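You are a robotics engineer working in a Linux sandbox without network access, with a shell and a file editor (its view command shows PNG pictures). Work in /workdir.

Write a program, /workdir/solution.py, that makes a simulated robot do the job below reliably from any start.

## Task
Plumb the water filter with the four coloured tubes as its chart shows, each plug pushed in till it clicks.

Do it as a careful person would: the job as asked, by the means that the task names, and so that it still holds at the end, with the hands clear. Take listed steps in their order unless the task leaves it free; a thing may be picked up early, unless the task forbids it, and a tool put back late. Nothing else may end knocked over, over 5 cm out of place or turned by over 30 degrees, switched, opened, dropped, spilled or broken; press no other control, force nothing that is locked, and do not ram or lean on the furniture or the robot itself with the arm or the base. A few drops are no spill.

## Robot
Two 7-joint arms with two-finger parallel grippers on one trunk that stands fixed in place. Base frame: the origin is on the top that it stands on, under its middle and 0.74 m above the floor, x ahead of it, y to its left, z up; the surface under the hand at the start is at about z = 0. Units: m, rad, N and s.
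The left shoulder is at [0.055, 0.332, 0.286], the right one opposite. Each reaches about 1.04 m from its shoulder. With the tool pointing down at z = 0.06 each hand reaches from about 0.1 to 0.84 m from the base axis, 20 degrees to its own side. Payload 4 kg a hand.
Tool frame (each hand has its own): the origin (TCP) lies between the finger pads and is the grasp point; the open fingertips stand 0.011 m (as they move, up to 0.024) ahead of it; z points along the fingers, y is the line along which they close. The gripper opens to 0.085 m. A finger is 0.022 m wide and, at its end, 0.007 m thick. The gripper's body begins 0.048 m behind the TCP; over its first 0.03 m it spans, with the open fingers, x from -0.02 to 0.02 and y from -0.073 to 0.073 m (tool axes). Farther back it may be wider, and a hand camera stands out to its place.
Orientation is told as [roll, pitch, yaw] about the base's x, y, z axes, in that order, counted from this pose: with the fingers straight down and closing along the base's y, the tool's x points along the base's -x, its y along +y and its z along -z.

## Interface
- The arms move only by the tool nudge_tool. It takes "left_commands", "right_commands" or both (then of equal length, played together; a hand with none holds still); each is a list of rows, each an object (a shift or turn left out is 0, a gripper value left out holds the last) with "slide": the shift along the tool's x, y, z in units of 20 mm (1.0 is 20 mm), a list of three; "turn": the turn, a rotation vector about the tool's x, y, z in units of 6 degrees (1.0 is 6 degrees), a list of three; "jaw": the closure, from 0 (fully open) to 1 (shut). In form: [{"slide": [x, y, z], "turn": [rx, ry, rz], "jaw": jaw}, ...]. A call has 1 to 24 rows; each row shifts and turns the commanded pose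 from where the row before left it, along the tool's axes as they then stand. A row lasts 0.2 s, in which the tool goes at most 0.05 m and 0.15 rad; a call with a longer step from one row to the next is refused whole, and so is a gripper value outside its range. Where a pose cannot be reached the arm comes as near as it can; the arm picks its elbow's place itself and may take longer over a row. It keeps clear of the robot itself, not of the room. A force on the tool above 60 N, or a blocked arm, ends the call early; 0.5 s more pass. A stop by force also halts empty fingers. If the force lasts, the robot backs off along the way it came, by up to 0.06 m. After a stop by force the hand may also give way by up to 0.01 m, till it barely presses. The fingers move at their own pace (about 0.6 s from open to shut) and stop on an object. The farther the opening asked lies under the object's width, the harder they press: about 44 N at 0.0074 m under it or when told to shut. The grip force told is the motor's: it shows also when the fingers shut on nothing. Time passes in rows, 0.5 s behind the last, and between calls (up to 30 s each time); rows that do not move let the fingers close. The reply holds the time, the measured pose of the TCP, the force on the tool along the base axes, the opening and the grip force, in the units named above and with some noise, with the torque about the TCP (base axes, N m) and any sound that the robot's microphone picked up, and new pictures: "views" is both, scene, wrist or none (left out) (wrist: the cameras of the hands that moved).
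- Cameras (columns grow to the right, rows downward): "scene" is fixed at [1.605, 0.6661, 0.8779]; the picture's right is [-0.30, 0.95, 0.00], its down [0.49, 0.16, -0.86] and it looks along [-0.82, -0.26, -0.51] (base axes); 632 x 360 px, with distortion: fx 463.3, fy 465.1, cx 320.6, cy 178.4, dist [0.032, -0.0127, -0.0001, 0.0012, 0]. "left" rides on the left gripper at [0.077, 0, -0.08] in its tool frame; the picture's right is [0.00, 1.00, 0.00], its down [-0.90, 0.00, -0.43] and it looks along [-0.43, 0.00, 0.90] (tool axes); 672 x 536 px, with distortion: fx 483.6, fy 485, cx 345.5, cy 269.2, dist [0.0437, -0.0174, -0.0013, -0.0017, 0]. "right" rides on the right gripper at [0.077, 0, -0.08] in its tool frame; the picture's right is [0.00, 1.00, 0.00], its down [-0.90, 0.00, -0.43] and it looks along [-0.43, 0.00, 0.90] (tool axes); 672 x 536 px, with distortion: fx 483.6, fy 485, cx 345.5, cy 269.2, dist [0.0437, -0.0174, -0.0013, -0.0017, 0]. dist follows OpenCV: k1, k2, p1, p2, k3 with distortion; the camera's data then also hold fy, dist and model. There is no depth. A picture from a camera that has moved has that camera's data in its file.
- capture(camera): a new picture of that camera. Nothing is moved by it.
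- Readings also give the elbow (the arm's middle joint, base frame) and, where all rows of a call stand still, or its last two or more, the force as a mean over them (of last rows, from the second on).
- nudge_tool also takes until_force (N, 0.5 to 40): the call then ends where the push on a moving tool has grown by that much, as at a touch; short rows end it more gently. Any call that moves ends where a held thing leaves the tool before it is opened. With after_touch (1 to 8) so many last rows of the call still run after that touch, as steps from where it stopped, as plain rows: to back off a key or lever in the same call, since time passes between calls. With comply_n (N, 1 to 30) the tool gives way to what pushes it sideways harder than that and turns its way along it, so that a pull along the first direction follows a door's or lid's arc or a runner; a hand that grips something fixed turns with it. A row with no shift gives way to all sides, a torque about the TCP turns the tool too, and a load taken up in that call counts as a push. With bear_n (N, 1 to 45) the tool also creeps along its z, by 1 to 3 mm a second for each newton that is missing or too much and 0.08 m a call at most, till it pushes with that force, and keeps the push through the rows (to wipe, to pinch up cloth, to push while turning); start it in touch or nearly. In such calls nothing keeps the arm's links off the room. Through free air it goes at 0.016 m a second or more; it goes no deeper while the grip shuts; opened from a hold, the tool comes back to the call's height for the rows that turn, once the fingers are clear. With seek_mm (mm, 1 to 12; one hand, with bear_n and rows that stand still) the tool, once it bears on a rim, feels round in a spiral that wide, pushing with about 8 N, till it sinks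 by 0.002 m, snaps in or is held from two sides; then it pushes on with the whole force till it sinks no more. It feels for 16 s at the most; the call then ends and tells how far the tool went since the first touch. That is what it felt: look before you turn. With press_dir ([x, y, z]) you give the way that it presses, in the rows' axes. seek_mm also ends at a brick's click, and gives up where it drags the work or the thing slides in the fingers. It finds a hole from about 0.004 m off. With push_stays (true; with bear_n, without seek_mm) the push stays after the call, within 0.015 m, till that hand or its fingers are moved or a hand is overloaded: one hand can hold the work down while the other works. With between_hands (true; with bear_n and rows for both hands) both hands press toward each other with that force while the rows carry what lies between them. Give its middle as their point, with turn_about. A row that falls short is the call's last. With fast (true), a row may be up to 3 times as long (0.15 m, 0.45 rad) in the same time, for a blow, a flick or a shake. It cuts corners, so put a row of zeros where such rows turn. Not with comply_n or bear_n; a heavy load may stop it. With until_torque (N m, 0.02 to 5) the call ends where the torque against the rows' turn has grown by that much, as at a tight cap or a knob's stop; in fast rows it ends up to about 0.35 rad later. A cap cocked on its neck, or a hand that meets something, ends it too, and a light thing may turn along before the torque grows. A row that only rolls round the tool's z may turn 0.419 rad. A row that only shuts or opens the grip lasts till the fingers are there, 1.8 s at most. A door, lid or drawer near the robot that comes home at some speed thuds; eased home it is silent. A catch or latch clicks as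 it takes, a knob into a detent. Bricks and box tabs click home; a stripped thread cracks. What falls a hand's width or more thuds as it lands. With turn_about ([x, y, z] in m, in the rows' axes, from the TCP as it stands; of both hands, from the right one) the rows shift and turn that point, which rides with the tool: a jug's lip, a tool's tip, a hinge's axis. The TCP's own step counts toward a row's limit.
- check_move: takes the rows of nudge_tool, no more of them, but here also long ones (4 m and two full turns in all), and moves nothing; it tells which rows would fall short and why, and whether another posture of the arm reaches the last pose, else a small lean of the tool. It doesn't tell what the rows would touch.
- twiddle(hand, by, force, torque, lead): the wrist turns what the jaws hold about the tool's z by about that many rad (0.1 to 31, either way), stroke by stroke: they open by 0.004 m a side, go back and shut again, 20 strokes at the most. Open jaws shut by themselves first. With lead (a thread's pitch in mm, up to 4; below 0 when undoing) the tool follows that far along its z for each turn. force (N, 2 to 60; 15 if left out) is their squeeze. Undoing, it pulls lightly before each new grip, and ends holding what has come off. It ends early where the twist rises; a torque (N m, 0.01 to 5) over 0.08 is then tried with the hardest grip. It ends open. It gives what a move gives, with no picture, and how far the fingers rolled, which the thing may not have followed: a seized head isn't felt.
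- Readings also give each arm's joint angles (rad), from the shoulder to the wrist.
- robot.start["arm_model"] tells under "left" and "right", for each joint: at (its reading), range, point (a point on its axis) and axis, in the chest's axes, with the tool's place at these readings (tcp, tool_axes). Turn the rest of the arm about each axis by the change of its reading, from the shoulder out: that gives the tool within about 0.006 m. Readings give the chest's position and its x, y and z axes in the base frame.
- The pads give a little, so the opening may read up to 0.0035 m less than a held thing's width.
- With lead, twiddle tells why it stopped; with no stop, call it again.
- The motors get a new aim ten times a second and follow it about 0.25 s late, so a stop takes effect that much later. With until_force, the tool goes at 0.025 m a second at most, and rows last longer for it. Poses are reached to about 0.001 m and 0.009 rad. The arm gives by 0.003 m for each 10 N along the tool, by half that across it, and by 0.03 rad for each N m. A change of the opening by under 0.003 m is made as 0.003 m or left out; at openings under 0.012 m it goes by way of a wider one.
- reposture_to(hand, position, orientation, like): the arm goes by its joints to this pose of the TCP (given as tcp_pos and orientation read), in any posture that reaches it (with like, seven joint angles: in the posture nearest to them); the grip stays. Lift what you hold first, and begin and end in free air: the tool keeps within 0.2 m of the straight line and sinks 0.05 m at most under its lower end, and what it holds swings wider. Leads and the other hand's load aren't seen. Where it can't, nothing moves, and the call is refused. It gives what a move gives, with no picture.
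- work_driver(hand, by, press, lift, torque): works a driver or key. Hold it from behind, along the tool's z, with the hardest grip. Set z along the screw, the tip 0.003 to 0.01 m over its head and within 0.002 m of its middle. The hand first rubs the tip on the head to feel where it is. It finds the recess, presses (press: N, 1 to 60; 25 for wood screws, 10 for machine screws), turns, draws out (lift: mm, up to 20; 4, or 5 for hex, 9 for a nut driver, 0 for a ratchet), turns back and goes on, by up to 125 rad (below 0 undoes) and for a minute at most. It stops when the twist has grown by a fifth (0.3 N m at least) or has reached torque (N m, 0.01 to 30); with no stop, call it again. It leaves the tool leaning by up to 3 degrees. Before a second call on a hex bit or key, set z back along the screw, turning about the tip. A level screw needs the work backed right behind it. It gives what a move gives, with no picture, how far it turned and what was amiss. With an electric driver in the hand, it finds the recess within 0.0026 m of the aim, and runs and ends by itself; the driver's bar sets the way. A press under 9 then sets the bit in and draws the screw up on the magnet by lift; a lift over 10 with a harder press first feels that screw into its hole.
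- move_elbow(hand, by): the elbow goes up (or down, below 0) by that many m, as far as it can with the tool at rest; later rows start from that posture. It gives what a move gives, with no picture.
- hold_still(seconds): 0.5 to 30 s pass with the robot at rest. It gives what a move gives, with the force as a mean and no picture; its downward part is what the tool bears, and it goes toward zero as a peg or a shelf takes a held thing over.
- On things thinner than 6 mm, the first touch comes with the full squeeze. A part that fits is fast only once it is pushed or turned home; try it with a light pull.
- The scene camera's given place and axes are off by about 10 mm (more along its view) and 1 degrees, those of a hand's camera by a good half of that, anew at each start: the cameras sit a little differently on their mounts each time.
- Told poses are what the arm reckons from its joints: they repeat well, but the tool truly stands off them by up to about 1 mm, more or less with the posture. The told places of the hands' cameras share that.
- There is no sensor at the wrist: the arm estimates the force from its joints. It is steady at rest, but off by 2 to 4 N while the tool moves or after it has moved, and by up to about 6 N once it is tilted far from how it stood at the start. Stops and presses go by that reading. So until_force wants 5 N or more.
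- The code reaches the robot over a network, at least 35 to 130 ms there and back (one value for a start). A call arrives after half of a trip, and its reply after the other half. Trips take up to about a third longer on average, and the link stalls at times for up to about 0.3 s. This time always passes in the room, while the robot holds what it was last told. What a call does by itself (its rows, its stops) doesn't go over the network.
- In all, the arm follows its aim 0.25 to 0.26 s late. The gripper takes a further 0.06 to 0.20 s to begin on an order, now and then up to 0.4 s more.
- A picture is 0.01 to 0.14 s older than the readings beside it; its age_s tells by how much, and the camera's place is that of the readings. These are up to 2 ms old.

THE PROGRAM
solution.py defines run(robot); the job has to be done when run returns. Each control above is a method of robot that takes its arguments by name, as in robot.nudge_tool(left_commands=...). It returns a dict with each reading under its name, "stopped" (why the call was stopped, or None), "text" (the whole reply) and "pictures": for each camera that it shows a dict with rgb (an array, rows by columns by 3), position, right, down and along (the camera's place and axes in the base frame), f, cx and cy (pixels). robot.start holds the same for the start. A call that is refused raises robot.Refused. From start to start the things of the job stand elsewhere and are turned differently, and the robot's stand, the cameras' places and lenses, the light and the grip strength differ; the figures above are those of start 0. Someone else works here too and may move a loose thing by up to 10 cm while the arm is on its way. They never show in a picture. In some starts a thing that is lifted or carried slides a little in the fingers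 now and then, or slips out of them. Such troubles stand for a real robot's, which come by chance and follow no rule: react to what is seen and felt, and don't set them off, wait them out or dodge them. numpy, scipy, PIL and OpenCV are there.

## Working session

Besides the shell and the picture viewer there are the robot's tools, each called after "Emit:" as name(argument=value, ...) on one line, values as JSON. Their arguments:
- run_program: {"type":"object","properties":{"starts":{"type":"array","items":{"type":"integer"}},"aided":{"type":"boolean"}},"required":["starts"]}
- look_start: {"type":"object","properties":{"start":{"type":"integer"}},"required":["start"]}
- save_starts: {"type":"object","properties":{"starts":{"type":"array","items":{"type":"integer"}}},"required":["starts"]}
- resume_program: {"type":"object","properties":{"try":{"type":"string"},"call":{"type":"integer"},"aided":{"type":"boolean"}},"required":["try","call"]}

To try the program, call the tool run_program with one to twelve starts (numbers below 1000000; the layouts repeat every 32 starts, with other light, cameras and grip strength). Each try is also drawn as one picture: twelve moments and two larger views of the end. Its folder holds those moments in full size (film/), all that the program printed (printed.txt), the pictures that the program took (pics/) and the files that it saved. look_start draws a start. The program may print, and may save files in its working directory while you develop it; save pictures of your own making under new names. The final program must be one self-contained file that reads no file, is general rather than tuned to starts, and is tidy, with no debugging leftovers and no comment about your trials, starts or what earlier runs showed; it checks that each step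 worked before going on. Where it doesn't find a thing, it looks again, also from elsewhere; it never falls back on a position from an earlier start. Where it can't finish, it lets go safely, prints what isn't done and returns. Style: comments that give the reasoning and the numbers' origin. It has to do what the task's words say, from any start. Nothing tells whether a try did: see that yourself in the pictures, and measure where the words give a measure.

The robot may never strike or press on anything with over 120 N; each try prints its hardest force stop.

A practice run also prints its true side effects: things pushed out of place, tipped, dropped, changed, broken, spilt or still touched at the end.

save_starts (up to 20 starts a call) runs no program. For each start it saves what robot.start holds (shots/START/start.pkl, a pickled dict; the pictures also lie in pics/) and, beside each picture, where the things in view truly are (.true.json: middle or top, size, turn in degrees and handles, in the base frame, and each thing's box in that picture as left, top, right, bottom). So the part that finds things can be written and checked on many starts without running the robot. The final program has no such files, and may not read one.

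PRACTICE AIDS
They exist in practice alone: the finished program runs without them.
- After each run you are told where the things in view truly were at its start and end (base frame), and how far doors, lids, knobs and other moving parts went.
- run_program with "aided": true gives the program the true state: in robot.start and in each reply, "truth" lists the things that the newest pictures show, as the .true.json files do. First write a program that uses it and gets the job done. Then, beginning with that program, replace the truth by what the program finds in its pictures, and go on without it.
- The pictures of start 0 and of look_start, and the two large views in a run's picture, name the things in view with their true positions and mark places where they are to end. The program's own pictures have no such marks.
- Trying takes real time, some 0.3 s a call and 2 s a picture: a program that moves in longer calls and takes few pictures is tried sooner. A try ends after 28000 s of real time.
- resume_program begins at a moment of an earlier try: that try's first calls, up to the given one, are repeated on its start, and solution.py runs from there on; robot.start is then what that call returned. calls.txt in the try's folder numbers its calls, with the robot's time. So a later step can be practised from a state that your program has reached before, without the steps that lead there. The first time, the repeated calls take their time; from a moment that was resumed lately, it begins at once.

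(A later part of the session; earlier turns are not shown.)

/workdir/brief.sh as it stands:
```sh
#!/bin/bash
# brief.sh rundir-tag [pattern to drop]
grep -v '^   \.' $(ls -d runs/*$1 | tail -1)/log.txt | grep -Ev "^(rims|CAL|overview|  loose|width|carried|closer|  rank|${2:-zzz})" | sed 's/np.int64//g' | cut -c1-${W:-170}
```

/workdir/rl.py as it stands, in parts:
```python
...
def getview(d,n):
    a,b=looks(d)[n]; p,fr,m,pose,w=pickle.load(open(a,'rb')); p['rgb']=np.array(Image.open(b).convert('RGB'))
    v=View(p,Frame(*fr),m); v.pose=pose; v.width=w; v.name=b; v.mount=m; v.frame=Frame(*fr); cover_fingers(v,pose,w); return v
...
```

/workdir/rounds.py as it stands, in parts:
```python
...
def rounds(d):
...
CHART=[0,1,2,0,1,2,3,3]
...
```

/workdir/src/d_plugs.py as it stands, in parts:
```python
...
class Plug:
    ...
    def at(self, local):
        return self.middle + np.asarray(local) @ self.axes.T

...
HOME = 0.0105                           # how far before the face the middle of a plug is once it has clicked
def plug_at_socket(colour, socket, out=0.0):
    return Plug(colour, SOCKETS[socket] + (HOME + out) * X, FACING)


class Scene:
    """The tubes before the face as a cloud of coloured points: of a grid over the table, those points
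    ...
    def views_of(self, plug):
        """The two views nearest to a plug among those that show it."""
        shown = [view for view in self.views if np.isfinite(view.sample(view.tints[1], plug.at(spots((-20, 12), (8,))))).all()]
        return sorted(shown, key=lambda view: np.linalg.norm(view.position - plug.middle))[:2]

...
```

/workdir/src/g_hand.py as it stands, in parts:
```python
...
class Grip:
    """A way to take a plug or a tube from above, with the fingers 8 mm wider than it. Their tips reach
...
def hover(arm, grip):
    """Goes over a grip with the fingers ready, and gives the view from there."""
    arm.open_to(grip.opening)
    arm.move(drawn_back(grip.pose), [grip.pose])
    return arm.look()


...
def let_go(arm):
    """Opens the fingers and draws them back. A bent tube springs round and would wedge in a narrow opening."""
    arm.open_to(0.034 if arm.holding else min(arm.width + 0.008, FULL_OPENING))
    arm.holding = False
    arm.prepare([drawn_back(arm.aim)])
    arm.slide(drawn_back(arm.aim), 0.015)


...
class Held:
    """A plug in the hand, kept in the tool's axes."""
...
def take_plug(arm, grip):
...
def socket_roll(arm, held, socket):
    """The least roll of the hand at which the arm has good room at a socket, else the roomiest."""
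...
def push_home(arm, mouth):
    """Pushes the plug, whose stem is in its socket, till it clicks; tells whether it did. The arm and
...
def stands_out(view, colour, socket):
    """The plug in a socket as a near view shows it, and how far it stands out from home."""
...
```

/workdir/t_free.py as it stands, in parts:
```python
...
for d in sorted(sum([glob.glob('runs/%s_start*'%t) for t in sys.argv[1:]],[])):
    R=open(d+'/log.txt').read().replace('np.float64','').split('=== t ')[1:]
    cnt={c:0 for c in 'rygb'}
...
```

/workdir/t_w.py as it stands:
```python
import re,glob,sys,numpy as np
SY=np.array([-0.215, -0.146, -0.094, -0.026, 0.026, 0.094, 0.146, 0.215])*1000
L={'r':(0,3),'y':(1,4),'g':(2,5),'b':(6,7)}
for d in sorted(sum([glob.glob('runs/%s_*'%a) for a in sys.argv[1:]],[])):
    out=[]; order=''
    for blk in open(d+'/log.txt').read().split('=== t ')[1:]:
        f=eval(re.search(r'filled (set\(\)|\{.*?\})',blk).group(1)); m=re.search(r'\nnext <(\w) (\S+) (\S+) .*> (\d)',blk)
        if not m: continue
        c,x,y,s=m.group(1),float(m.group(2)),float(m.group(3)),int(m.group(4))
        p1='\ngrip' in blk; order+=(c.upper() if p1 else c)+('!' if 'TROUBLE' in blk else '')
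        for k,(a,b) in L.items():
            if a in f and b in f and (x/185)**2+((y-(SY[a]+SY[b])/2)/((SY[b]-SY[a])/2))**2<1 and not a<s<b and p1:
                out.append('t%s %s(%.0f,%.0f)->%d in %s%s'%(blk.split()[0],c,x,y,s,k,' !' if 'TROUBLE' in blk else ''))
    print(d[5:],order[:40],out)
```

```bash
cd /workdir && ./brief.sh 023_start119 'before|down short' | sed 's/np.float64//g; s/filled {.*//'; grep -n "STOP" runs/023_start119/log.txt | cut -c1-260; python t_w.py 023
```

```text
=== t 57.7 filled set() home 
next <b 96.4 64.7 8.1 yaw -3.3 pitch -2.3 m1.00> 7
FREE gap -2.3

handle <b 127.9 63.1 3.8 yaw -1.0 pitch 1.9 m0.00> 0.006 (0, 0, False) sink 2.5 gap 2.7
free place [-60.0, -20.0, 0.0] [0.0, 0.0, 0.0] cost 0.063 True to [50.19, 49.28, 7.99]
=== t 96.4 filled set() home 
next <b 37.1 42.5 7.4 yaw 5.0 pitch -1.0 m1.00> 7
grip (20, 7, False) sink 1.0 gap 4.0 
touch depth 7.5 [-7.52, 0.01, -0.85] [5.73, -0.64, -0.6]
push ['heard: snap'] ahead 29.3 [17.32, 0.64, 2.8]
=== t 152.3 
next <b 95.6 4.5 9.7 yaw 49.7 pitch -8.2 m1.00> 6
grip (20, 0, False) sink 6.1 gap 2.9 
touch depth 10.4 [-10.42, -0.19, -0.12] [3.46, -1.06, -0.4]
push ['heard: snap'] ahead 20.0 [15.34, 1.2, -1.3]
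=== t 208.6 
next <y 77.2 -151.8 8.2 yaw -22.5 pitch 0.4 m1.00> 4
grip (20, 0, False) sink 3.4 gap 4.0 
touch depth 4.8 [-4.85, -0.26, -1.24] [0.0, -0.57, -2.2]
push ['heard: snap'] ahead 27.1 [17.11, -1.41, 2.6]
=== t 262.8 
next <y 83.8 -146.0 8.6 yaw 42.3 pitch -3.4 m0.99> 1
grip (20, 7, False) sink 1.0 gap 4.1 
touch depth 4.3 [-4.27, -0.15, -1.16] [1.13, -0.42, -2.9]
push ['heard: snap'] ahead 24.3 [15.98, -1.41, 3.3]
=== t 310.7 
next <r 102.3 44.5 7.1 yaw -0.7 pitch -1.9 m0.99> 0
grip (20, 0, False) sink 3.4 gap 4.2 
touch depth 2.8 [-2.82, -0.12, -0.25] [0.07, -0.49, 1.2]
SEEK depth 13.1 [-13.08, -0.05, -1.08] stopped in row 2 (left hand): it sank and bears again, or is held from two sides; the commanded pose is now the measured one
push ['heard: snap'] ahead 14.7 [17.18, -3.04, 8.4]
=== t 366.3 
next <r 105.9 65.9 8.3 yaw -63.7 pitch -1.3 m0.98> 3
FREE gap -5.2

handle <r 181.3 -117.0 3.0 yaw -102.2 pitch -1.4 m0.00> 0.006 (0, 0, True) sink 1.7 gap 3.3
free place [-60.29, 19.99, 0.0] [-0.0, 0.0, 30.0] cost 0.084 True to [72.0, 68.95, 8.01]
=== t 407.7 
next <r 59.3 58.2 8.7 yaw -57.4 pitch -0.5 m0.99> 3
FREE gap -1.5

handle <r 149.1 -62.6 3.0 yaw -46.8 pitch -0.5 m0.00> 0.006 (0, 0, False) sink 1.9 gap 3.6
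free place [39.94, -60.13, 0.0] [0.0, -0.0, 45.0] cost 0.144 False to [76.33, -61.14, 8.01]
TROUBLE stopped in row 7 (left hand): the force on the tool changed by as much as was asked; the commanded pose now lies on the row's line, as far along as the tool got
=== t 457.0 
next <r 49.9 1.2 10.2 yaw -43.9 pitch 0.1 m0.98> 0
grip (20, 7, False) sink 0.8 gap -0.2 woven
TROUBLE stopped in row 4 (left hand): the force on the tool changed by as much as was asked; the commanded pose now lies on the row's line, as far along as the tool got
=== t 502.9 
seated <r 11.3 -214.7 40.2 yaw 0.7 pitch 0.4 m0.98> [-0.14, -0.09, 0.13]
=== t 519.2 
next <r 62.4 -243.3 9.1 yaw 57.2 pitch -2.4 m1.00> 3
grip (20, 0, False) sink 6.2 gap 3.4 
touch depth 10.7 [-10.65, 0.22, -0.86] [-1.2, -0.07, -1.4]
push ['heard: snap'] ahead 22.6 [18.03, -0.21, 3.7]
=== t 572.0 
next <g 179.3 39.6 8.9 yaw -80.8 pitch -3.6 m0.99> 5
grip (20, 0, False) sink 3.4 gap 4.1 
touch depth 10.3 [-10.34, -0.18, -0.53] [-1.7, -1.41, 1.2]
push ['heard: snap'] ahead 20.0 [13.08, 1.77, 0.2]
=== t 620.7 
next <g 26.1 -17.4 9.7 yaw -27.9 pitch -4.6 m0.96> 2
FREE gap -10.8

handle <g 168.7 -25.7 23.7 yaw 28.5 pitch -0.3 m0.00> 0.006 (0, 0, False) sink 6.0 gap 3.9
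free place [0.05, -0.04, 0.0] [-0.0, -0.0, 45.0] cost 0.040 True to [70.61, -73.8, 9.16]
=== t 654.5 
next <g 71.3 -123.1 10.0 yaw 44.9 pitch -8.2 m1.00> 2
grip (20, -14, False) sink 3.2 gap 0.0 
touch depth 3.2 [-3.21, -0.38, -0.36] [-0.71, -0.42, 0.0]
SEEK depth 12.3 [-12.35, -0.21, -0.52] stopped in row 2 (left hand): it sank and bears again, or is held from two sides; the commanded pose is now the measured one
push ['heard: snap'] ahead 15.1 [14.57, 0.43, 4.2]
=== t 700.9 
226:   . 143 t241 rows6until_force p [34.6, 26.0, 59.3] off [8.1, -0.1, -1.1] [0.0, -0.2, 0.2] F [0.0, -0.6, -2.2] w 0.0155 q [0.42, 1.2, 1.21, 1.35, -0.77, 1.34, 1.5] room 0.040 STOP stopped in row 6 (left hand): the force on the tool changed by as much as wa
275:   . 176 t290 rows6until_force p [37.2, -146.1, 62.5] off [8.7, -0.3, -1.0] [0.1, -0.2, -0.1] F [1.1, -0.4, -2.9] w 0.0155 q [0.81, 1.04, 1.19, 1.82, -0.71, 1.15, 1.41] room 0.043 STOP stopped in row 6 (left hand): the force on the tool changed by as much 
324:   . 209 t345 rows6until_force p [35.4, -214.8, 61.4] off [10.1, -0.0, -0.0] [-0.4, -0.3, -0.0] F [0.1, -0.5, 1.2] w 0.0155 q [0.98, 0.99, 1.25, 2.0, -0.8, 1.1, 1.44] room 0.034 STOP stopped in row 5 (left hand): the force on the tool changed by as much as
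326:   . 210 t349 rows2bear_n,seek_mm,press_dir,turn_about p [25.0, -214.7, 60.8] off [-10.4, 0.1, -0.6] [-0.0, -0.3, -0.0] F [6.3, -1.2, -2.2] w 0.0155 q [0.98, 0.97, 1.24, 2.04, -0.8, 1.07, 1.47] room 0.024 STOP stopped in row 2 (left hand): it sank and bear
408:   . 264 t433 rows10until_force p [164.7, -94.4, 80.9] off [-24.3, 28.2, -3.1] [-0.2, 0.9, -20.6] F [-4.3, -0.9, -1.5] w 0.0055 q [0.68, 0.98, 1.12, 1.6, -0.94, 1.19, 1.83] room 0.109 STOP stopped in row 7 (left hand): the force on the tool changed by as m
415:   . 270 t449 rows7 p [98.8, -122.0, 175.0] off [-46.2, 118.0, -65.0] [14.3, 12.9, -9.0] F [-4.2, 6.8, -8.5] w 0.0765 q [1.01, 0.72, 1.38, 1.91, -0.74, 0.96, 1.6] room 0.078 STOP stopped in row 6 (left hand): the force on the tool passed its limit at 73 N 
416:   . 271 t451 rows4 p [106.6, -108.4, 195.0] off [-88.4, 11.6, -45.0] [8.0, 15.5, -5.9] F [-3.0, 1.8, -5.6] w 0.0727 q [0.88, 0.74, 1.32, 1.72, -0.67, 1.18, 1.48] room 0.097 STOP stopped in row 4 (left hand): the force on the tool passed its limit at 69 N 
445:   . 288 t487 rows4until_force p [57.8, -215.1, 70.6] off [4.1, -0.1, 8.7] [-0.2, -0.1, -0.1] F [-0.4, -0.1, 0.7] w 0.016 q [1.02, 1.06, 1.28, 1.88, -0.76, 1.23, 1.35] room 0.064 STOP stopped in row 4 (left hand): the force on the tool changed by as much a
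448:   . 290 t490 rows8until_force p [80.3, -216.0, 46.1] off [0.3, -0.9, 14.5] [0.0, 0.0, 0.0] F [1.9, -1.8, 1.4] w 0.016 q [1.0, 1.11, 1.23, 1.82, -0.8, 1.23, 1.31] room 0.070 STOP stopped in row 7 (left hand): the force on the tool changed by as much as was
501:   . 329 t550 rows6until_force p [29.2, -26.1, 52.4] off [2.3, 0.1, -0.7] [-0.0, -0.2, -0.3] F [-1.2, -0.1, -1.4] w 0.0165 q [0.56, 1.23, 1.21, 1.43, -0.67, 1.33, 1.41] room 0.048 STOP stopped in row 6 (left hand): the force on the tool changed by as much 
548:   . 362 t601 rows6until_force p [28.7, 94.2, 59.2] off [2.7, -0.2, -0.6] [0.2, 0.1, 0.1] F [-1.7, -1.4, 1.2] w 0.016 q [0.24, 1.24, 1.15, 1.09, -0.73, 1.41, 1.44] room 0.022 STOP stopped in row 6 (left hand): the force on the tool changed by as much as wa
628:   . 419 t677 rows7until_force p [38.0, -94.1, 60.8] off [9.9, -0.5, -0.5] [-0.1, 0.2, -0.2] F [-0.7, -0.4, 0.0] w 0.016 q [0.65, 1.01, 1.11, 1.73, -0.69, 1.12, 1.44] room 0.038 STOP stopped in row 6 (left hand): the force on the tool changed by as much as
630:   . 420 t683 rows2bear_n,seek_mm,press_dir,turn_about p [28.5, -94.2, 61.3] off [-9.5, -0.1, 0.5] [0.4, -0.9, -0.2] F [7.0, 0.4, -0.8] w 0.016 q [0.64, 0.98, 1.1, 1.77, -0.69, 1.08, 1.46] room 0.026 STOP stopped in row 2 (left hand): it sank and bears aga
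023_start107 BBYYr!rr!rRRggGG []
023_start109 BBrRRyYyYgGG ['t419.8 y(38,-92)->4 in r']
023_start111 BBRRyYyYGgG []
023_start112 BBRRYYGggG ['t315.9 y(32,-175)->4 in r']
023_start113 BBgYYRRggGG ['t556.0 g(28,-65)->5 in r', 't556.0 g(28,-65)->5 in y']
023_start114 BBRRgGGyYyY ['t410.6 y(97,-126)->4 in r']
023_start119 bBBYYRrr!R!RGgG ['t457.0 r(50,1)->0 in y !']
023_start121 BbBYYg!g!GGrrrRR ['t379.4 g(52,186)->2 in b', 't436.1 g(137,158)->5 in b', 't615.4 r(110,-22)->0 in y', 't615.4 r(110,-22)->0 in g']
023_start122 BBYYRRgGG []
023_start124 BbBYYRRgGG []
023_start151 B!bBBYYRrr!R!RGgG ['t461.6 r(41,-16)->0 in y !']
023_start97 bBBYYrrRrRGgG []
```

View /workdir/runs/023_start119/film.png

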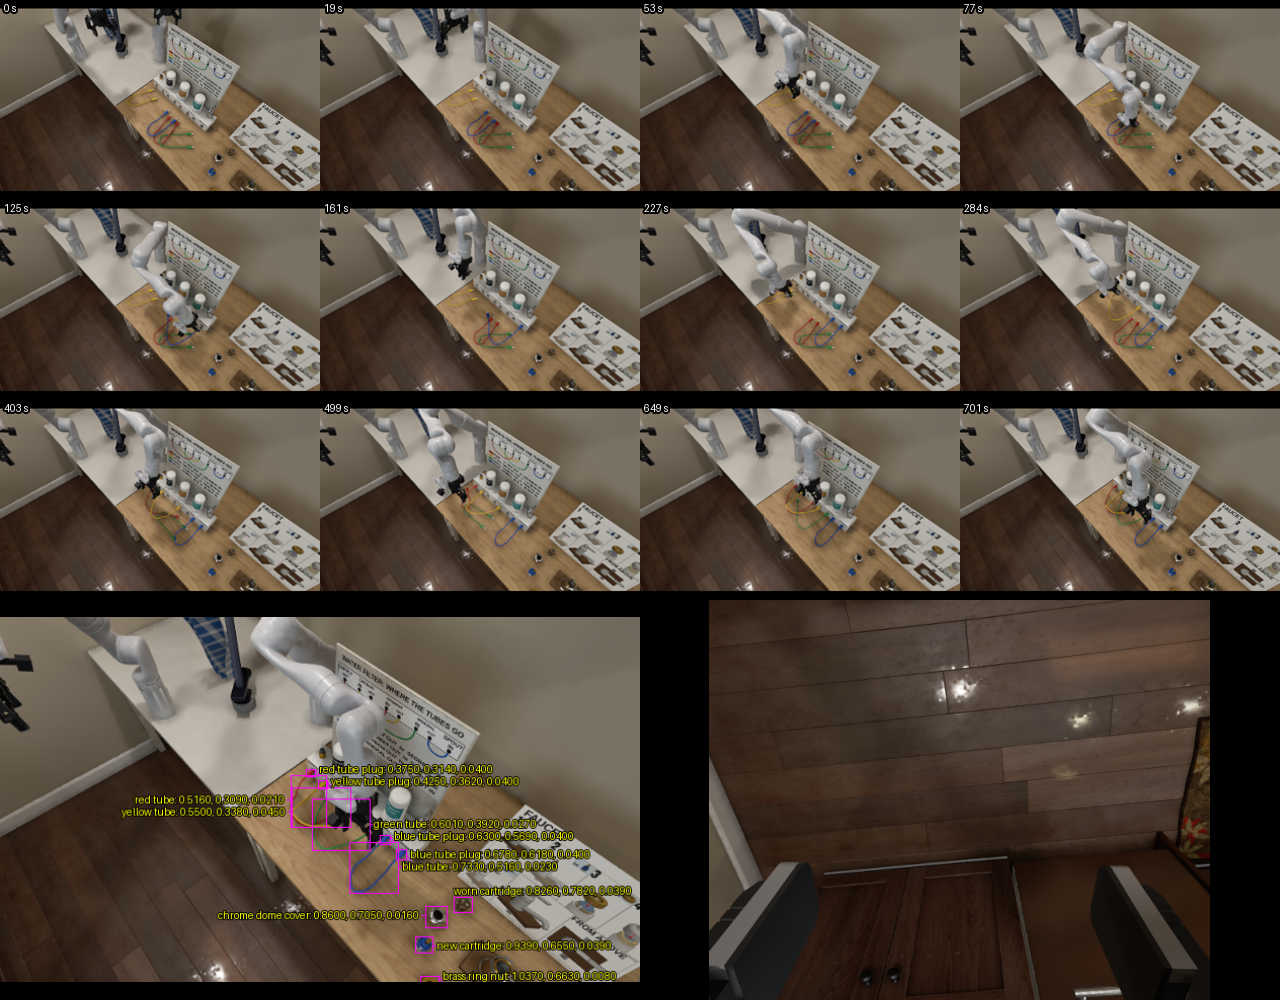

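```bash
cd /workdir && sed -n '395,452p' runs/023_start119/log.txt | cut -c1-190; python rounds.py 023_start119 366 407 519 701
```

```text
FREE gap -1.5

   . 257 t419 rows1 p [77.6, 32.3, 92.8] off [0.0, 0.2, 0.2] [-0.1, -0.0, 0.1] F [0.6, -0.1, 0.8] w 0.014 q [0.58, 1.01, 1.14, 1.59, -0.74, 0.92, 2.44] room 0.037 
   . 258 t421 rows4 p [148.7, -61.3, 94.4] off [0.7, 0.2, 0.4] [0.0, 0.0, 0.2] F [0.5, -0.5, -0.4] w 0.014 q [0.56, 0.93, 1.04, 1.55, -0.87, 1.18, 2.26] room 0.081 
   . 259 LOOK
handle <r 149.1 -62.6 3.0 yaw -46.8 pitch -0.5 m0.00> 0.006 (0, 0, False) sink 1.9 gap 3.6
free place [39.94, -60.13, 0.0] [0.0, -0.0, 45.0] cost 0.144 False to [76.33, -61.14, 8.01]
   . 260 t422 rows1 p [148.2, -62.1, 94.6] off [-0.4, -0.1, 0.6] [-0.0, -0.0, -0.1] F [-1.0, -0.0, 0.3] w 0.014 q [0.57, 0.93, 1.04, 1.56, -0.86, 1.17, 2.27] room 0.082 
   . 261 t426 rows14until_force p [148.4, -62.0, 25.5] off [-0.6, 0.4, 0.4] [-0.0, -0.0, -0.1] F [0.4, 0.9, -0.1] w 0.014 q [0.54, 1.04, 0.98, 1.6, -0.97, 1.06, 2.33] room 0.073 
down short 0.4 [0.35, 0.92, -0.1]
   . 262 t427 rows1 p [148.5, -62.3, 25.5] off [-0.5, 0.1, 0.4] [-0.0, -0.0, 0.4] F [-0.1, 0.7, 0.2] w 0.0055 q [0.54, 1.04, 0.98, 1.6, -0.97, 1.06, 2.33] room 0.073 
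width 0.0055
   . 263 t430 rows6until_force p [148.1, -62.6, 84.5] off [-0.9, -0.1, 0.5] [-0.1, -0.1, 0.4] F [1.2, -0.4, -2.9] w 0.0055 q [0.56, 0.95, 1.04, 1.57, -0.88, 1.16, 2.27] room 0.082 
   . 264 t433 rows10until_force p [164.7, -94.4, 80.9] off [-24.3, 28.2, -3.1] [-0.2, 0.9, -20.6] F [-4.3, -0.9, -1.5] w 0.0055 q [0.68, 0.98, 1.12, 1.6, -0.94, 1.19, 1.83] room 0.109 STOP s
TROUBLE stopped in row 7 (left hand): the force on the tool changed by as much as was asked; the commanded pose now lies on the row's line, as far along as the tool got
   . 265 t434 rows1until_force p [164.7, -94.4, 80.9] off [0.0, 0.0, 0.0] [0.0, 0.0, 0.0] F [-4.4, -0.9, -1.6] w 0.0055 q [0.68, 0.98, 1.12, 1.6, -0.94, 1.19, 1.83] room 0.109 
   . 266 t436 rows10until_force p [164.7, -94.2, 34.0] off [0.1, 0.2, 1.0] [-0.1, -0.0, -0.1] F [-3.8, -0.1, 0.3] w 0.0055 q [0.65, 1.05, 1.06, 1.62, -1.01, 1.11, 1.87] room 0.082 
   . 267 t443 rows1 p [163.8, -93.9, 34.1] off [-0.8, 0.6, 1.1] [-0.2, 0.2, -0.3] F [-2.6, 0.4, -0.2] w 0.0315 q [0.65, 1.05, 1.06, 1.62, -1.0, 1.11, 1.87] room 0.082 
   . 268 t444 rows5 p [163.5, -93.4, 93.8] off [-1.6, 0.7, -0.2] [0.1, 0.1, -0.3] F [-6.9, -0.2, -2.4] w 0.0315 q [0.68, 0.96, 1.13, 1.59, -0.92, 1.21, 1.82] room 0.110 
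   . 269 t447 rows1 p [162.2, -93.2, 93.2] off [-2.9, 0.9, -0.8] [0.1, 0.2, -0.7] F [-3.0, 1.4, -1.9] w 0.0848 q [0.68, 0.96, 1.13, 1.59, -0.91, 1.21, 1.83] room 0.109 
   . 270 t449 rows7 p [98.8, -122.0, 175.0] off [-46.2, 118.0, -65.0] [14.3, 12.9, -9.0] F [-4.2, 6.8, -8.5] w 0.0765 q [1.01, 0.72, 1.38, 1.91, -0.74, 0.96, 1.6] room 0.078 STOP stopped in 
   . 271 t451 rows4 p [106.6, -108.4, 195.0] off [-88.4, 11.6, -45.0] [8.0, 15.5, -5.9] F [-3.0, 1.8, -5.6] w 0.0727 q [0.88, 0.74, 1.32, 1.72, -0.67, 1.18, 1.48] room 0.097 STOP stopped in 
   . 272 t453 rows6 p [253.3, -79.1, 229.4] off [-1.7, 0.9, -0.6] [-0.1, 0.8, 0.2] F [-1.5, 0.2, -1.1] w 0.0732 q [0.77, 0.91, 1.25, 1.19, -0.75, 1.42, 1.09] room 0.128 
   . 273 t454 rows1 p [255.3, -80.4, 231.8] off [0.3, -0.4, 1.8] [0.0, -0.2, -0.0] F [-0.8, -0.6, -1.3] w 0.0732 q [0.77, 0.9, 1.25, 1.2, -0.76, 1.41, 1.09] room 0.128 
   . 274 LOOK
   . 275 t455 rows5 p [135.3, -10.5, 239.9] off [0.3, -0.5, -0.1] [0.1, -0.1, -0.4] F [-0.3, 0.1, -0.6] w 0.0732 q [0.63, 0.67, 1.23, 1.6, -0.86, 1.12, 1.57] room 0.095 
   . 276 LOOK
   . 277 t457 rows4 p [174.7, 100.9, 220.2] off [-0.3, 0.9, 0.2] [-0.0, 0.3, 0.0] F [-1.3, -1.4, -1.5] w 0.0732 q [0.4, 0.86, 1.12, 1.29, -0.95, 1.13, 1.53] room 0.052 
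   . 278 LOOK
=== t 457.0 filled {1, 4, 6, 7} home 
  loose <r 48.5 2.0 11.0 yaw -45.0 pitch 0.0 m0.98> <r 48.2 1.8 7.9 yaw -44.2 pitch 1.0 m1.00>
  loose <r 62.0 -2.5 26.0 yaw -45.0 pitch 0.0 m0.73> <r 49.9 1.2 10.2 yaw -43.9 pitch 0.1 m0.98>
  loose <g 59.0 92.0 8.0 yaw -82.5 pitch 0.0 m1.00> <g 58.5 91.7 7.7 yaw -82.7 pitch -0.9 m1.00>
  loose <g 168.5 117.5 8.0 yaw -90.0 pitch 0.0 m1.00> <g 169.0 116.2 7.8 yaw -92.7 pitch -0.8 m1.00>
  rank <r 49.9 1.2 10.2 yaw -43.9 pitch 0.1 m0.98> 0 now 3.43 later 0.34 gap -5.0
  rank <g 58.5 91.7 7.7 yaw -82.7 pitch -0.9 m1.00> 2 now 0.34 later 4.93 gap 1.6
next <r 49.9 1.2 10.2 yaw -43.9 pitch 0.1 m0.98> 0
   . 279 t462 rows1 p [175.0, 100.7, 220.4] off [0.1, 0.3, 0.3] [0.1, 0.0, -0.0] F [-0.8, -1.6, -1.2] w 0.024 q [0.4, 0.86, 1.12, 1.29, -0.95, 1.12, 1.54] room 0.053 
   . 280 t464 rows8 p [72.8, -21.5, 92.7] off [0.8, 0.6, 0.2] [0.2, -0.6, -0.3] F [0.8, -0.5, 0.0] w 0.024 q [0.67, 0.96, 1.11, 1.67, -0.62, 0.93, 2.09] room 0.042 
   . 281 LOOK
closer <r 48.1 1.9 8.0 yaw -44.1 pitch -0.0 m0.99>
grip (20, 7, False) sink 0.8 gap -0.2 woven
   . 282 t466 rows1 p [63.9, -28.6, 92.4] off [0.3, 1.0, 0.0] [0.1, 0.0, 0.1] F [0.1, 0.3, -0.8] w 0.024 q [0.74, 0.92, 1.13, 1.83, -0.71, 0.75, 2.16] room 0.029 
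   . 283 t469 rows14until_force p [52.2, -7.8, 29.4] off [-0.2, 0.3, -0.0] [0.1, 0.0, 0.0] F [0.1, -0.9, 0.2] w 0.024 q [0.61, 1.0, 0.99, 1.84, -0.82, 0.61, 2.24] room 0.009 
down short -0.1 [0.07, -0.92, 0.2]
   . 284 t470 rows1 p [52.3, -7.7, 29.6] off [-0.1, 0.3, 0.2] [0.1, 0.0, 0.1] F [0.4, -0.5, 0.2] w 0.016 q [0.61, 1.0, 0.99, 1.84, -0.82, 0.61, 2.24] room 0.009 
width 0.016
   . 285 t474 rows7until_force p [64.1, -29.1, 92.6] off [0.5, 0.5, 0.2] [0.1, 0.0, 0.0] F [-0.1, 0.9, -0.9] w 0.016 q [0.74, 0.91, 1.12, 1.83, -0.7, 0.74, 2.15] room 0.030 
   . 286 t476 rows10until_force p [64.9, -29.0, 91.9] off [-0.3, 0.3, -0.6] [0.1, 0.1, -0.1] F [-0.8, -0.8, 0.4] w 0.016 q [0.57, 1.13, 1.23, 1.41, -0.71, 1.38, 1.42] room 0.071 
   . 287 t484 rows13until_force p [64.9, -215.3, 92.7] off [-0.2, -0.3, 0.2] [0.1, 0.1, 0.4] F [-0.5, 2.3, 0.2] w 0.016 q [1.03, 1.03, 1.32, 1.84, -0.72, 1.28, 1.31] room 0.071 
   . 288 t487 rows4until_force p [57.8, -215.1, 70.6] off [4.1, -0.1, 8.7] [-0.2, -0.1, -0.1] F [-0.4, -0.1, 0.7] w 0.016 q [1.02, 1.06, 1.28, 1.88, -0.76, 1.23, 1.35] room 0.064 STOP stoppe
TROUBLE stopped in row 4 (left hand): the force on the tool changed by as much as was asked; the commanded pose now lies on the row's line, as far along as the tool got
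   . 289 t488 rows5until_force p [79.4, -215.4, 70.5] off [-0.6, -0.3, -0.1] [0.0, 0.1, -0.1] F [-1.2, -0.5, -1.0] w 0.016 q [1.01, 1.07, 1.27, 1.81, -0.76, 1.27, 1.3] room 0.086 
   . 290 t490 rows8until_force p [80.3, -216.0, 46.1] off [0.3, -0.9, 14.5] [0.0, 0.0, 0.0] F [1.9, -1.8, 1.4] w 0.016 q [1.0, 1.11, 1.23, 1.82, -0.8, 1.23, 1.31] room 0.070 STOP stopped in 
   . 291 t492 rows1 p [79.5, -215.2, 45.8] off [-0.8, 0.8, -0.3] [0.0, 0.0, 0.0] F [0.8, -1.3, 0.6] w 0.0345 q [1.0, 1.11, 1.23, 1.83, -0.8, 1.23, 1.31] room 0.070 
   . 292 t493 rows4 p [96.5, -215.5, 92.4] off [-0.7, 0.4, -0.2] [0.0, 0.0, 0.0] F [-0.1, -0.7, -0.3] w 0.0345 q [1.02, 1.05, 1.29, 1.74, -0.73, 1.34, 1.25] room 0.103 
   . 293 t494 rows1 p [96.5, -215.5, 92.3] off [-0.7, 0.4, -0.3] [0.0, 0.0, 0.0] F [-0.1, -0.7, -0.3] w 0.0848 q [1.02, 1.05, 1.29, 1.74, -0.73, 1.34, 1.25] room 0.102 
   . 294 t496 rows7 p [119.2, -258.3, 269.7] off [-0.8, 1.7, -0.3] [-0.1, 0.1, 0.1] F [-0.5, 0.1, -1.2] w 0.0848 q [1.44, 0.51, 1.73, 1.93, -0.72, 1.26, 1.29] room 0.098 
366 [220, 222, 224, 226, 228] [231, 234] 34806
407 [245, 247, 249, 251, 253] [] 35037
519 [309, 311, 313, 315, 317] [320, 327] 37473
701 [430, 432, 434, 436, 438] [] 37814
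```

View /workdir/v/a.png

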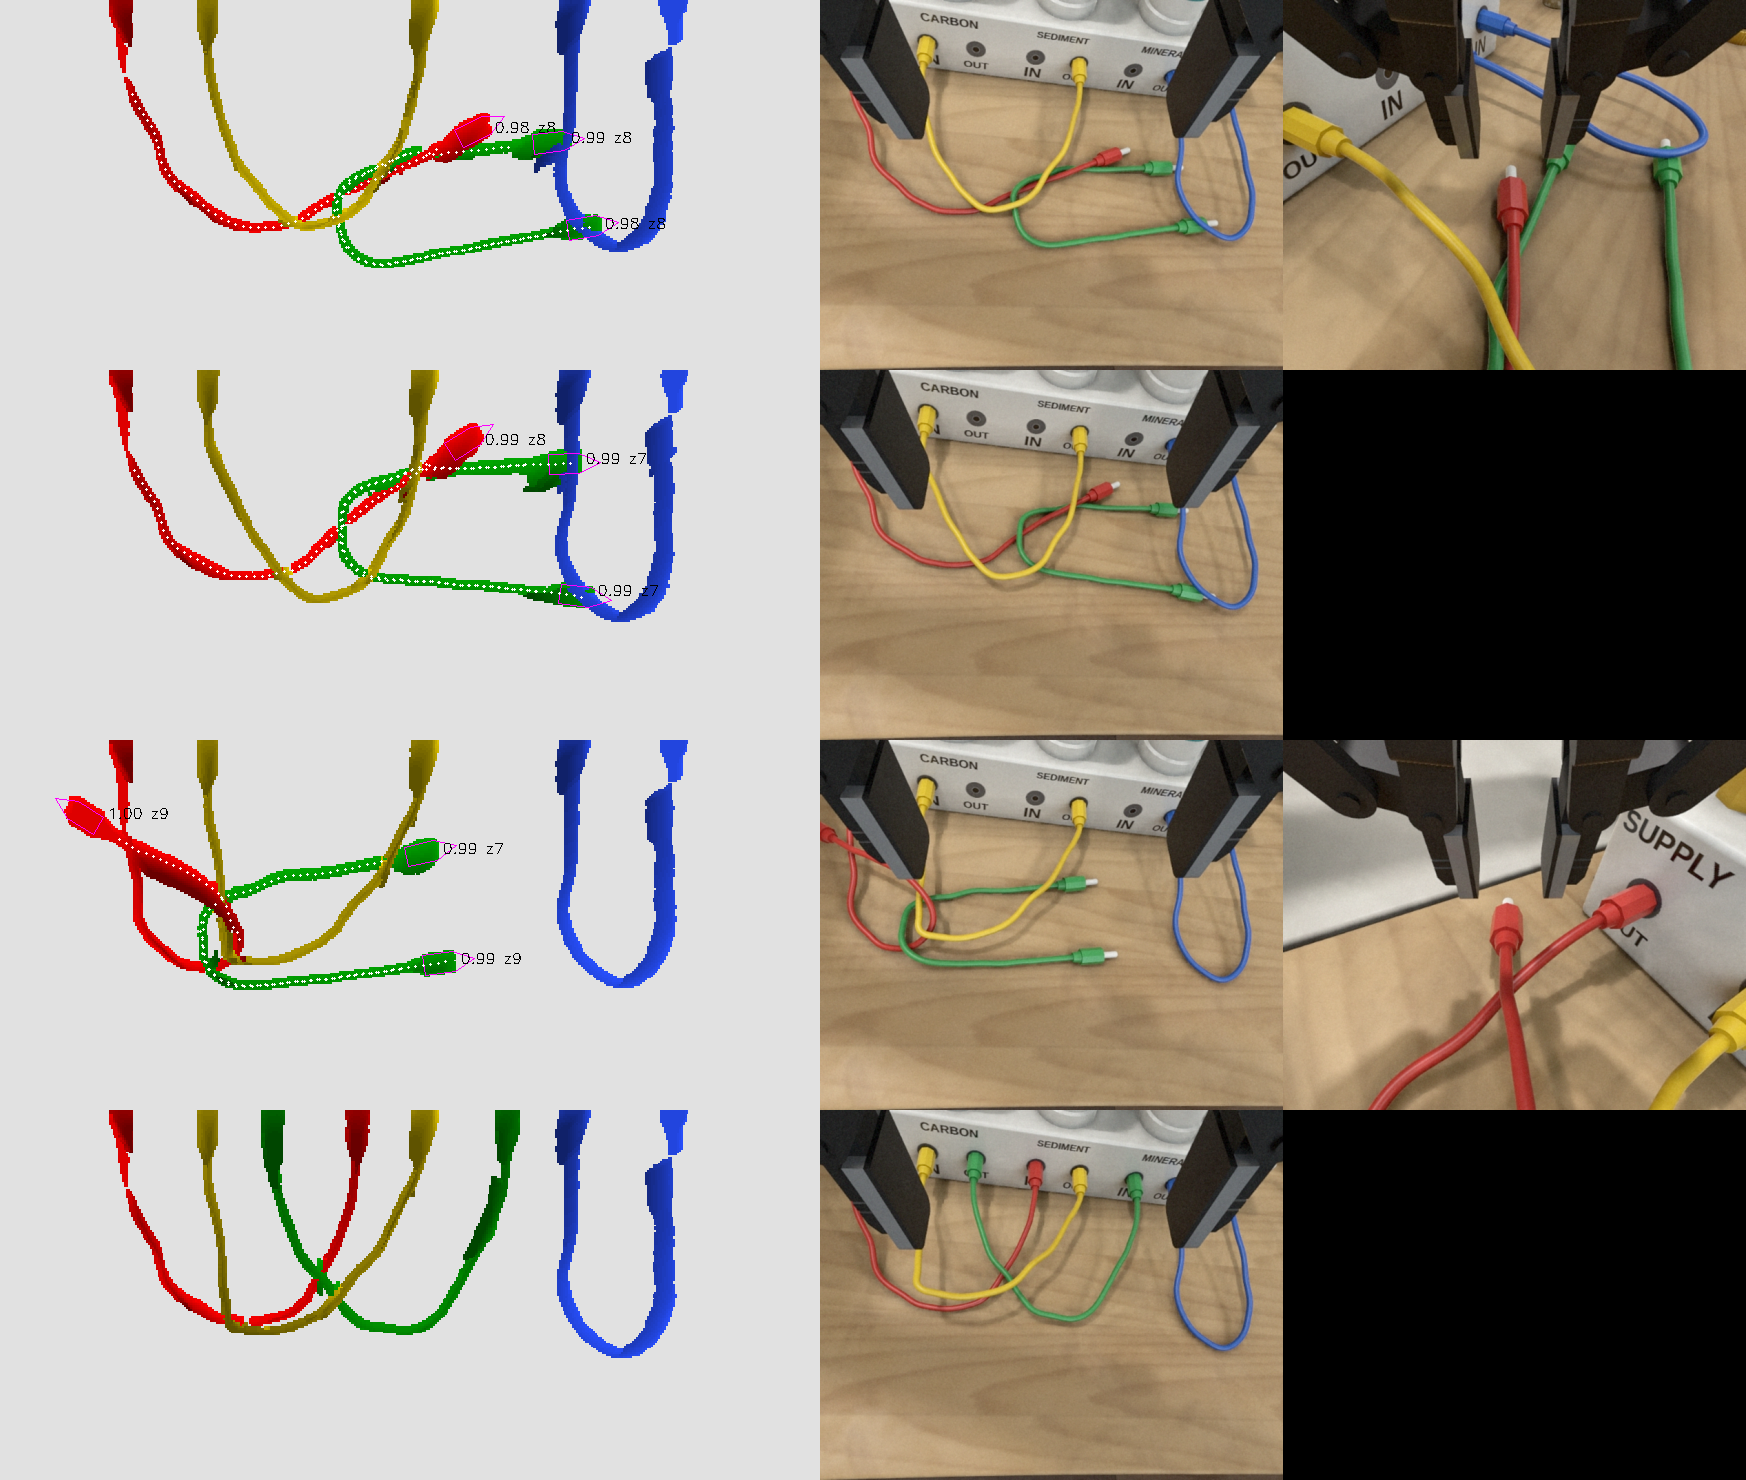

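```bash
cd /workdir && sed -n '262,274p' runs/023_start119/calls.txt | cut -c1-150; ./brief.sh 023_start151 'before|down short|touch|push' | sed 's/np.float64//g' | cut -c1-140; grep "passed its limit" runs/023_start151/log.txt | cut -c1-200
cat > t_out.py <<'E'
from rounds import *
for tag in sys.argv[1:]:
  for d in sorted(glob.glob('runs/'+tag+'*')):
    _,ns,_=rounds(d)[-1]; vs=[getview(d,n) for n in ns]; t0=time.time()
    sc=Scene(vs); row=[]
    for s in range(8):
        g=plug_at_socket(CHART[s],s,0.001); o=[]
        for v in sc.views_of(g):
            p,out=stands_out(v,CHART[s],s); o.append('%4.1f%s'%(1000*out,' ' if p.match>0.9 else '?'))
        row.append(''.join(o).ljust(10))
    print(d[5:].ljust(13),'|'.join(row),'%.1f'%(time.time()-t0))
E
python t_out.py 023
```

```text
262 426.0 s nudge_tool
263 427.0 s nudge_tool
264 430.1 s nudge_tool
265 432.7 s nudge_tool
266 433.6 s nudge_tool
267 436.2 s nudge_tool
268 442.7 s nudge_tool
269 444.3 s nudge_tool
270 446.6 s nudge_tool
271 449.4 s nudge_tool
272 450.9 s nudge_tool
273 452.8 s nudge_tool
274 453.6 s nudge_tool
=== t 55.3 filled set() home 
next <b 94.9 65.8 6.4 yaw -3.5 pitch -3.0 m1.00> 7
grip (20, 14, False) sink -1.8 gap 1.1 
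TROUBLE the fingers missed
=== t 93.5 filled set() home 
next <b 83.5 75.6 7.6 yaw -6.0 pitch 0.1 m1.00> 7
FREE gap -8.5

handle <b 134.0 70.7 3.6 yaw -2.5 pitch 2.6 m0.00> 0.006 (0, 0, False) sink 2.1 gap 4.3
free place [-50.02, -19.74, 0.0] [0.0, 0.0, 15.0] cost 0.114 False to [47.61, 51.16, 8.0]
=== t 133.9 filled set() home 
next <b 36.7 39.8 7.2 yaw 14.0 pitch -0.5 m1.00> 7
grip (20, 7, False) sink 1.0 gap 4.1 
=== t 186.9 filled {7} home 
next <b 104.1 4.5 8.6 yaw 54.6 pitch -6.5 m0.99> 6
grip (20, 0, False) sink 2.0 gap 2.9 
=== t 241.1 filled {6, 7} home 
next <y 77.4 -150.8 10.2 yaw -22.5 pitch 0.8 m0.99> 4
grip (20, 0, False) sink 3.4 gap 4.3 
=== t 289.1 filled {4, 6, 7} home 
next <y 82.8 -146.0 7.4 yaw 42.4 pitch -2.4 m0.99> 1
grip (20, 7, False) sink 1.0 gap 4.0 
=== t 331.9 filled {1, 4, 6, 7} home 
next <r 103.2 37.4 9.0 yaw 2.9 pitch -0.0 m0.98> 0
grip (20, -7, False) sink 0.8 gap 2.1 
=== t 382.9 filled {0, 1, 4, 6, 7} home 
next <r 102.0 64.1 6.7 yaw -61.8 pitch -0.0 m0.99> 3
FREE gap -4.7

handle <r 182.6 -117.4 3.0 yaw -102.4 pitch -0.6 m0.00> 0.006 (0, 0, True) sink 1.9 gap 3.0
free place [-60.12, 19.99, 0.0] [0.0, 0.0, 30.0] cost 0.088 True to [68.2, 66.94, 8.0]
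=== t 421.3 filled {0, 1, 4, 6, 7} home 
next <r 58.1 61.4 7.3 yaw -58.3 pitch 1.2 m0.99> 3
FREE gap -1.3

handle <r 149.0 -60.7 3.0 yaw -47.6 pitch 0.4 m0.00> 0.006 (0, 0, False) sink 1.9 gap 3.6
free place [40.05, -59.9, 0.0] [-0.0, 0.0, 45.0] cost 0.144 False to [76.45, -59.14, 8.0]
TROUBLE stopped in row 7 (left hand): the force on the tool changed by as much as was asked; the commanded pose now lies on the row's line, 
=== t 461.6 filled {1, 4, 6, 7} home 
next <r 40.7 -15.9 13.7 yaw -35.2 pitch -3.5 m0.96> 0
grip (20, -7, False) sink 1.0 gap 2.4 woven
TROUBLE stopped in row 4 (left hand): the force on the tool changed by as much as was asked; the commanded pose now lies on the row's line, 
=== t 504.9 filled {0, 1, 4, 6, 7} home {1, 4, 6, 7}
seated <r 12.1 -214.4 40.4 yaw 0.8 pitch 0.4 m0.97> [0.17, 0.25, 0.37]
=== t 519.4 filled {0, 1, 4, 6, 7} home 
next <r 65.7 -249.3 10.5 yaw 59.3 pitch -2.5 m0.99> 3
grip (20, 7, False) sink 6.1 gap 2.5 
SEEK depth 2.1 [-2.11, -1.52, -0.64] None
seated <r 15.9 -26.8 39.7 yaw -0.3 pitch 0.2 m0.98> [0.15, -0.23, -0.26]
=== t 607.3 filled {0, 1, 3, 4, 6, 7} home 
next <g 175.4 39.9 7.6 yaw -81.0 pitch -2.1 m1.00> 5
grip (20, 0, False) sink 3.4 gap 4.1 
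SEEK depth 13.7 [-13.7, -0.45, -0.41] stopped in row 2 (left hand): it sank and bears again, or is held from two sides; the commanded pose i
=== t 655.8 filled {0, 1, 3, 4, 5, 6, 7} home 
next <g 16.2 -27.2 11.7 yaw -11.8 pitch -33.4 m0.00> 2

handle <g 170.5 -20.0 23.2 yaw 28.6 pitch 0.4 m0.00> 0.006 (0, 0, False) sink 6.0 gap 3.5
free place [29.95, -19.95, 0.0] [0.0, 0.0, 30.0] cost 0.057 True to [68.58, -65.93, 11.65]
=== t 682.2 filled {0, 1, 3, 4, 5, 6, 7} home 
next <g 89.8 -119.2 10.1 yaw 48.3 pitch -2.3 m0.99> 2
grip (20, -14, False) sink 3.4 gap 0.7 
=== t 723.6 filled {0, 1, 2, 3, 4, 5, 6, 7} home 
   . 300 t456 rows4 p [103.8, -113.2, 195.7] off [-91.2, 6.8, -44.3] [9.9, 15.9, -3.8] F [-1.1, -1.8, 2.2] w 0.0765 q [0.97, 0.96, 1.64, 1.76, -0.9, 1.35, 1.66] room 0.095 STOP stopped in row 4 (left 
023_start107   1.2      | 1.4  1.1 | 0.7  0.7 | 0.9  1.0 | 1.3  1.2 | 0.4  0.6 | 0.3  0.6 | 0.4       2.6
023_start109   0.7      | 1.4  1.1 | 0.3 -0.2 | 0.6  0.8 | 1.2  0.8 | 0.2  0.6 | 0.4  0.6 | 0.4       2.5
023_start111   1.0  0.8 | 1.6  1.4 | 0.6  0.2 | 0.9  1.1 | 1.5  0.7 | 0.4  0.8 | 0.8  0.9 | 0.6       2.8
023_start112   1.1      | 1.4  1.1 | 0.6 -0.1 | 1.1  1.3 | 1.4  0.8 | 0.3  0.7 | 0.4  0.6 | 0.4       2.4
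023_start113   1.2      | 1.6  1.6 | 0.8  0.4 | 1.3  1.1 | 1.8  0.9 | 0.7  0.7 | 0.4  0.4 | 0.3       2.7
023_start114   1.1      | 1.8  1.7 | 0.7  0.1 | 0.9  1.3 | 1.4  1.1 | 0.8  1.0 | 0.6  0.7 | 0.7       2.5
023_start119   1.4      | 3.4  3.3 | 0.4  0.1 | 1.2  1.2 | 3.0  2.7 | 0.5  0.7 | 0.4  0.5 | 0.4       2.5
023_start121   0.8      | 1.3  1.2 | 0.5  0.2 | 0.9  0.6 | 1.3  0.7 | 0.6  0.7 | 0.3  0.4 | 0.2       2.5
023_start122   1.0      | 1.3  1.3 | 0.6  0.6 | 0.9  0.9 | 1.3  1.5 | 0.7  0.5 | 0.4  0.6 | 0.4       2.5
023_start124   1.1      | 1.2  0.9 | 0.5 -0.2 | 0.7  0.1 | 1.1  0.2 | 0.4  0.5 | 0.4  0.4 | 0.2       2.4
023_start151   1.7      | 3.4  3.4 | 0.8  0.5 | 1.1  0.8 | 2.9  2.3 | 0.8  0.6 | 0.4  0.3 | 0.1       2.5
023_start97    1.0      | 1.4  1.2 | 0.6  0.1 | 0.8  1.2 | 1.2  0.8 | 0.2  0.7 | 0.4  0.7 | 0.5       2.4
```

```bash
cd /workdir && cat mkexp.py; cat t_scene.py | head -40; tail -3 runs/023_start119/calls.txt; grep CAL runs/023_start119/log.txt | tail -1
```

```text
# builds a resumed experiment: python mkexp.py run_dir body.py
import sys,pickle,glob,re
import numpy as np
d,body=sys.argv[1:3]
n=int(d.split('start')[-1])
src=''.join(open(f).read() for f in sorted(glob.glob('src/[a-y]_*.py')))
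z=open('src/z_try.py').read(); z=z[:z.index('def run(')]
st=pickle.load(open(f'shots/{n}/start.pkl','rb')) if glob.glob(f'shots/{n}/start.pkl') else pickle.load(open(d+'/start.pkl','rb'))
_,fr,mount,_,_=pickle.load(open(sorted(glob.glob(d+'/look*.pkl'))[-1],'rb'))
side='left' if fr[1]>0 else 'right'
extra={k:st[k] for k in('arm_model','chest position','chest axes')}
open('solution.py','w').write(src+z+f'''
def run(robot):
    spy()
    for k,v in {extra!r}.items():
        if k not in robot.start: robot.start[k]=v
    arm=Arm(robot,{side!r}); arm.set_frame(Frame(*{fr.tolist()})); arm.mount=np.array({mount.tolist()})
'''+''.join('    '+l for l in open(body)))
from rl import *
def show(scene,plugs=(),paths=(),k=2200):
    im=np.full((int(.34*k),int(.78*k),3),225,np.uint8)
    px=lambda p:np.stack([(p[...,1]+.40)*k,p[...,0]*k],-1).astype(np.int32)
    o=np.argsort(scene.points[:,2]); q=px(scene.points[o]); base=np.array([(255,0,0),(230,200,0),(0,170,0),(40,80,255)])[scene.colours[o]]
    c=(base*(1-scene.points[o,2:]*9)).astype(np.uint8)
    for dx in range(4):
        for dy in range(4): im[np.clip(q[:,1]+dx-2,0,im.shape[0]-1),np.clip(q[:,0]+dy-2,0,im.shape[1]-1)]=c
    for p in plugs:
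        cv2.polylines(im,[px(p.at(np.array([(-12,8,0),(12,8,0),(29,0,0),(12,-8,0),(-12,-8,0)])/1000))],True,(255,0,255),1)
        cv2.putText(im,'%.2f z%d'%(p.match,1000*p.middle[2]),tuple(px(p.middle)+(22,0)),0,.5,(0,0,0),1)
    for path in paths:
        for h in path: cv2.circle(im,tuple(px(h.middle)),1,(255,255,255),-1)
    return im
if __name__=='__main__':
    d=rundir(sys.argv[1]); ims=[]
    for a in sys.argv[2:]:
        t=time.time(); sc=Scene([getview(d,int(n)) for n in a.split(',')]); t1=time.time()
        pl=[p for c in range(4) for p in sc.loose_plugs(c)]; t2=time.time()
        print(a,len(sc.points),[sc.colour_in(s) for s in range(8)],'%.1f %.1f'%(t1-t,t2-t1)); ims.append(show(sc,pl,[sc.trace(p) for p in pl],1200))
    ims+=[ims[0]*0]*(len(ims)%2)
    Image.fromarray(np.vstack([np.hstack(ims[i:i+2]) for i in range(0,len(ims),2)])).save('v/a.png')
437 699.4 s capture
438 700.9 s nudge_tool
439 701.0 s capture
CAL 0.52107 0.47171 5.49767 0.00192 0.00671 -0.00244 -0.00636 -0.00341 0.00488 0.087
```

```bash
cd /workdir && ls shots | tr '\n' ' '; cat > e1.py <<'E'
for s in (1,4):
    plug=plug_at_socket(1,s,0.002)
    roll=socket_roll(arm, Held(plug, Grip(plug).pose), s)
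    plug,out=stands_out(hover(arm, Grip(plug, roll=roll)),1,s); print('out',out)
    take_plug(arm, Grip(plug, roll=roll))
    print('click',push_home(arm, plug.at((HOME + out) * X)))
    let_go(arm)
    print('out',stands_out(hover(arm, Grip(plug, roll=roll)),1,s)[1])
for s,c in ((0,0),(3,0),(2,2),(6,3)):
    plug=plug_at_socket(c,s,0.002)
    roll=socket_roll(arm, Held(plug, Grip(plug).pose), s)
    print(s,'out',stands_out(hover(arm, Grip(plug, roll=roll)),c,s)[1])
E
```

```text
0 1 10 107 109 11 12 123 13 14 15 16 17 18 19 2 20 21 22 23 24 25 26 27 28 29 3 30 31 32 33 34 35 36 37 38 39 4 40 41 42 43 44 45 46 47 48 49 5 50 51 52 53 54 55 56 57 58 59 6 60 61 62 63 65 7 75 77 8 9 91 97 
```

Emit:
save_starts(starts=[119])

```text
shots/119: start.pkl, pics/000_scene.true.json, pics/000_right.true.json, pics/000_left.true.json
```

```bash
cd /workdir && python mkexp.py runs/023_start119 e1.py && tail -20 solution.py | cut -c1-150
```

```text
def run(robot):
    spy()
    for k,v in {'arm_model': {'left': {'at': [-1.17024, -0.3002, -0.5517, 1.55526, -0.16144, 1.84028, -2.54626], 'range': [[-3.05433, 3.05433], [-2.19
        if k not in robot.start: robot.start[k]=v
    arm=Arm(robot,'left'); arm.set_frame(Frame(*[0.5210650107158489, 0.4717055304210925, 5.497669153505547])); arm.mount=np.array([0.00192410815456896
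    for s in (1,4):
        plug=plug_at_socket(1,s,0.002)
        roll=socket_roll(arm, Held(plug, Grip(plug).pose), s)
        plug,out=stands_out(hover(arm, Grip(plug, roll=roll)),1,s); print('out',out)
        take_plug(arm, Grip(plug, roll=roll))
        print('click',push_home(arm, plug.at((HOME + out) * X)))
        let_go(arm)
        print('out',stands_out(hover(arm, Grip(plug, roll=roll)),1,s)[1])
    for s,c in ((0,0),(3,0),(2,2),(6,3)):
        plug=plug_at_socket(c,s,0.002)
        roll=socket_roll(arm, Held(plug, Grip(plug).pose), s)
        print(s,'out',stands_out(hover(arm, Grip(plug, roll=roll)),c,s)[1])
```

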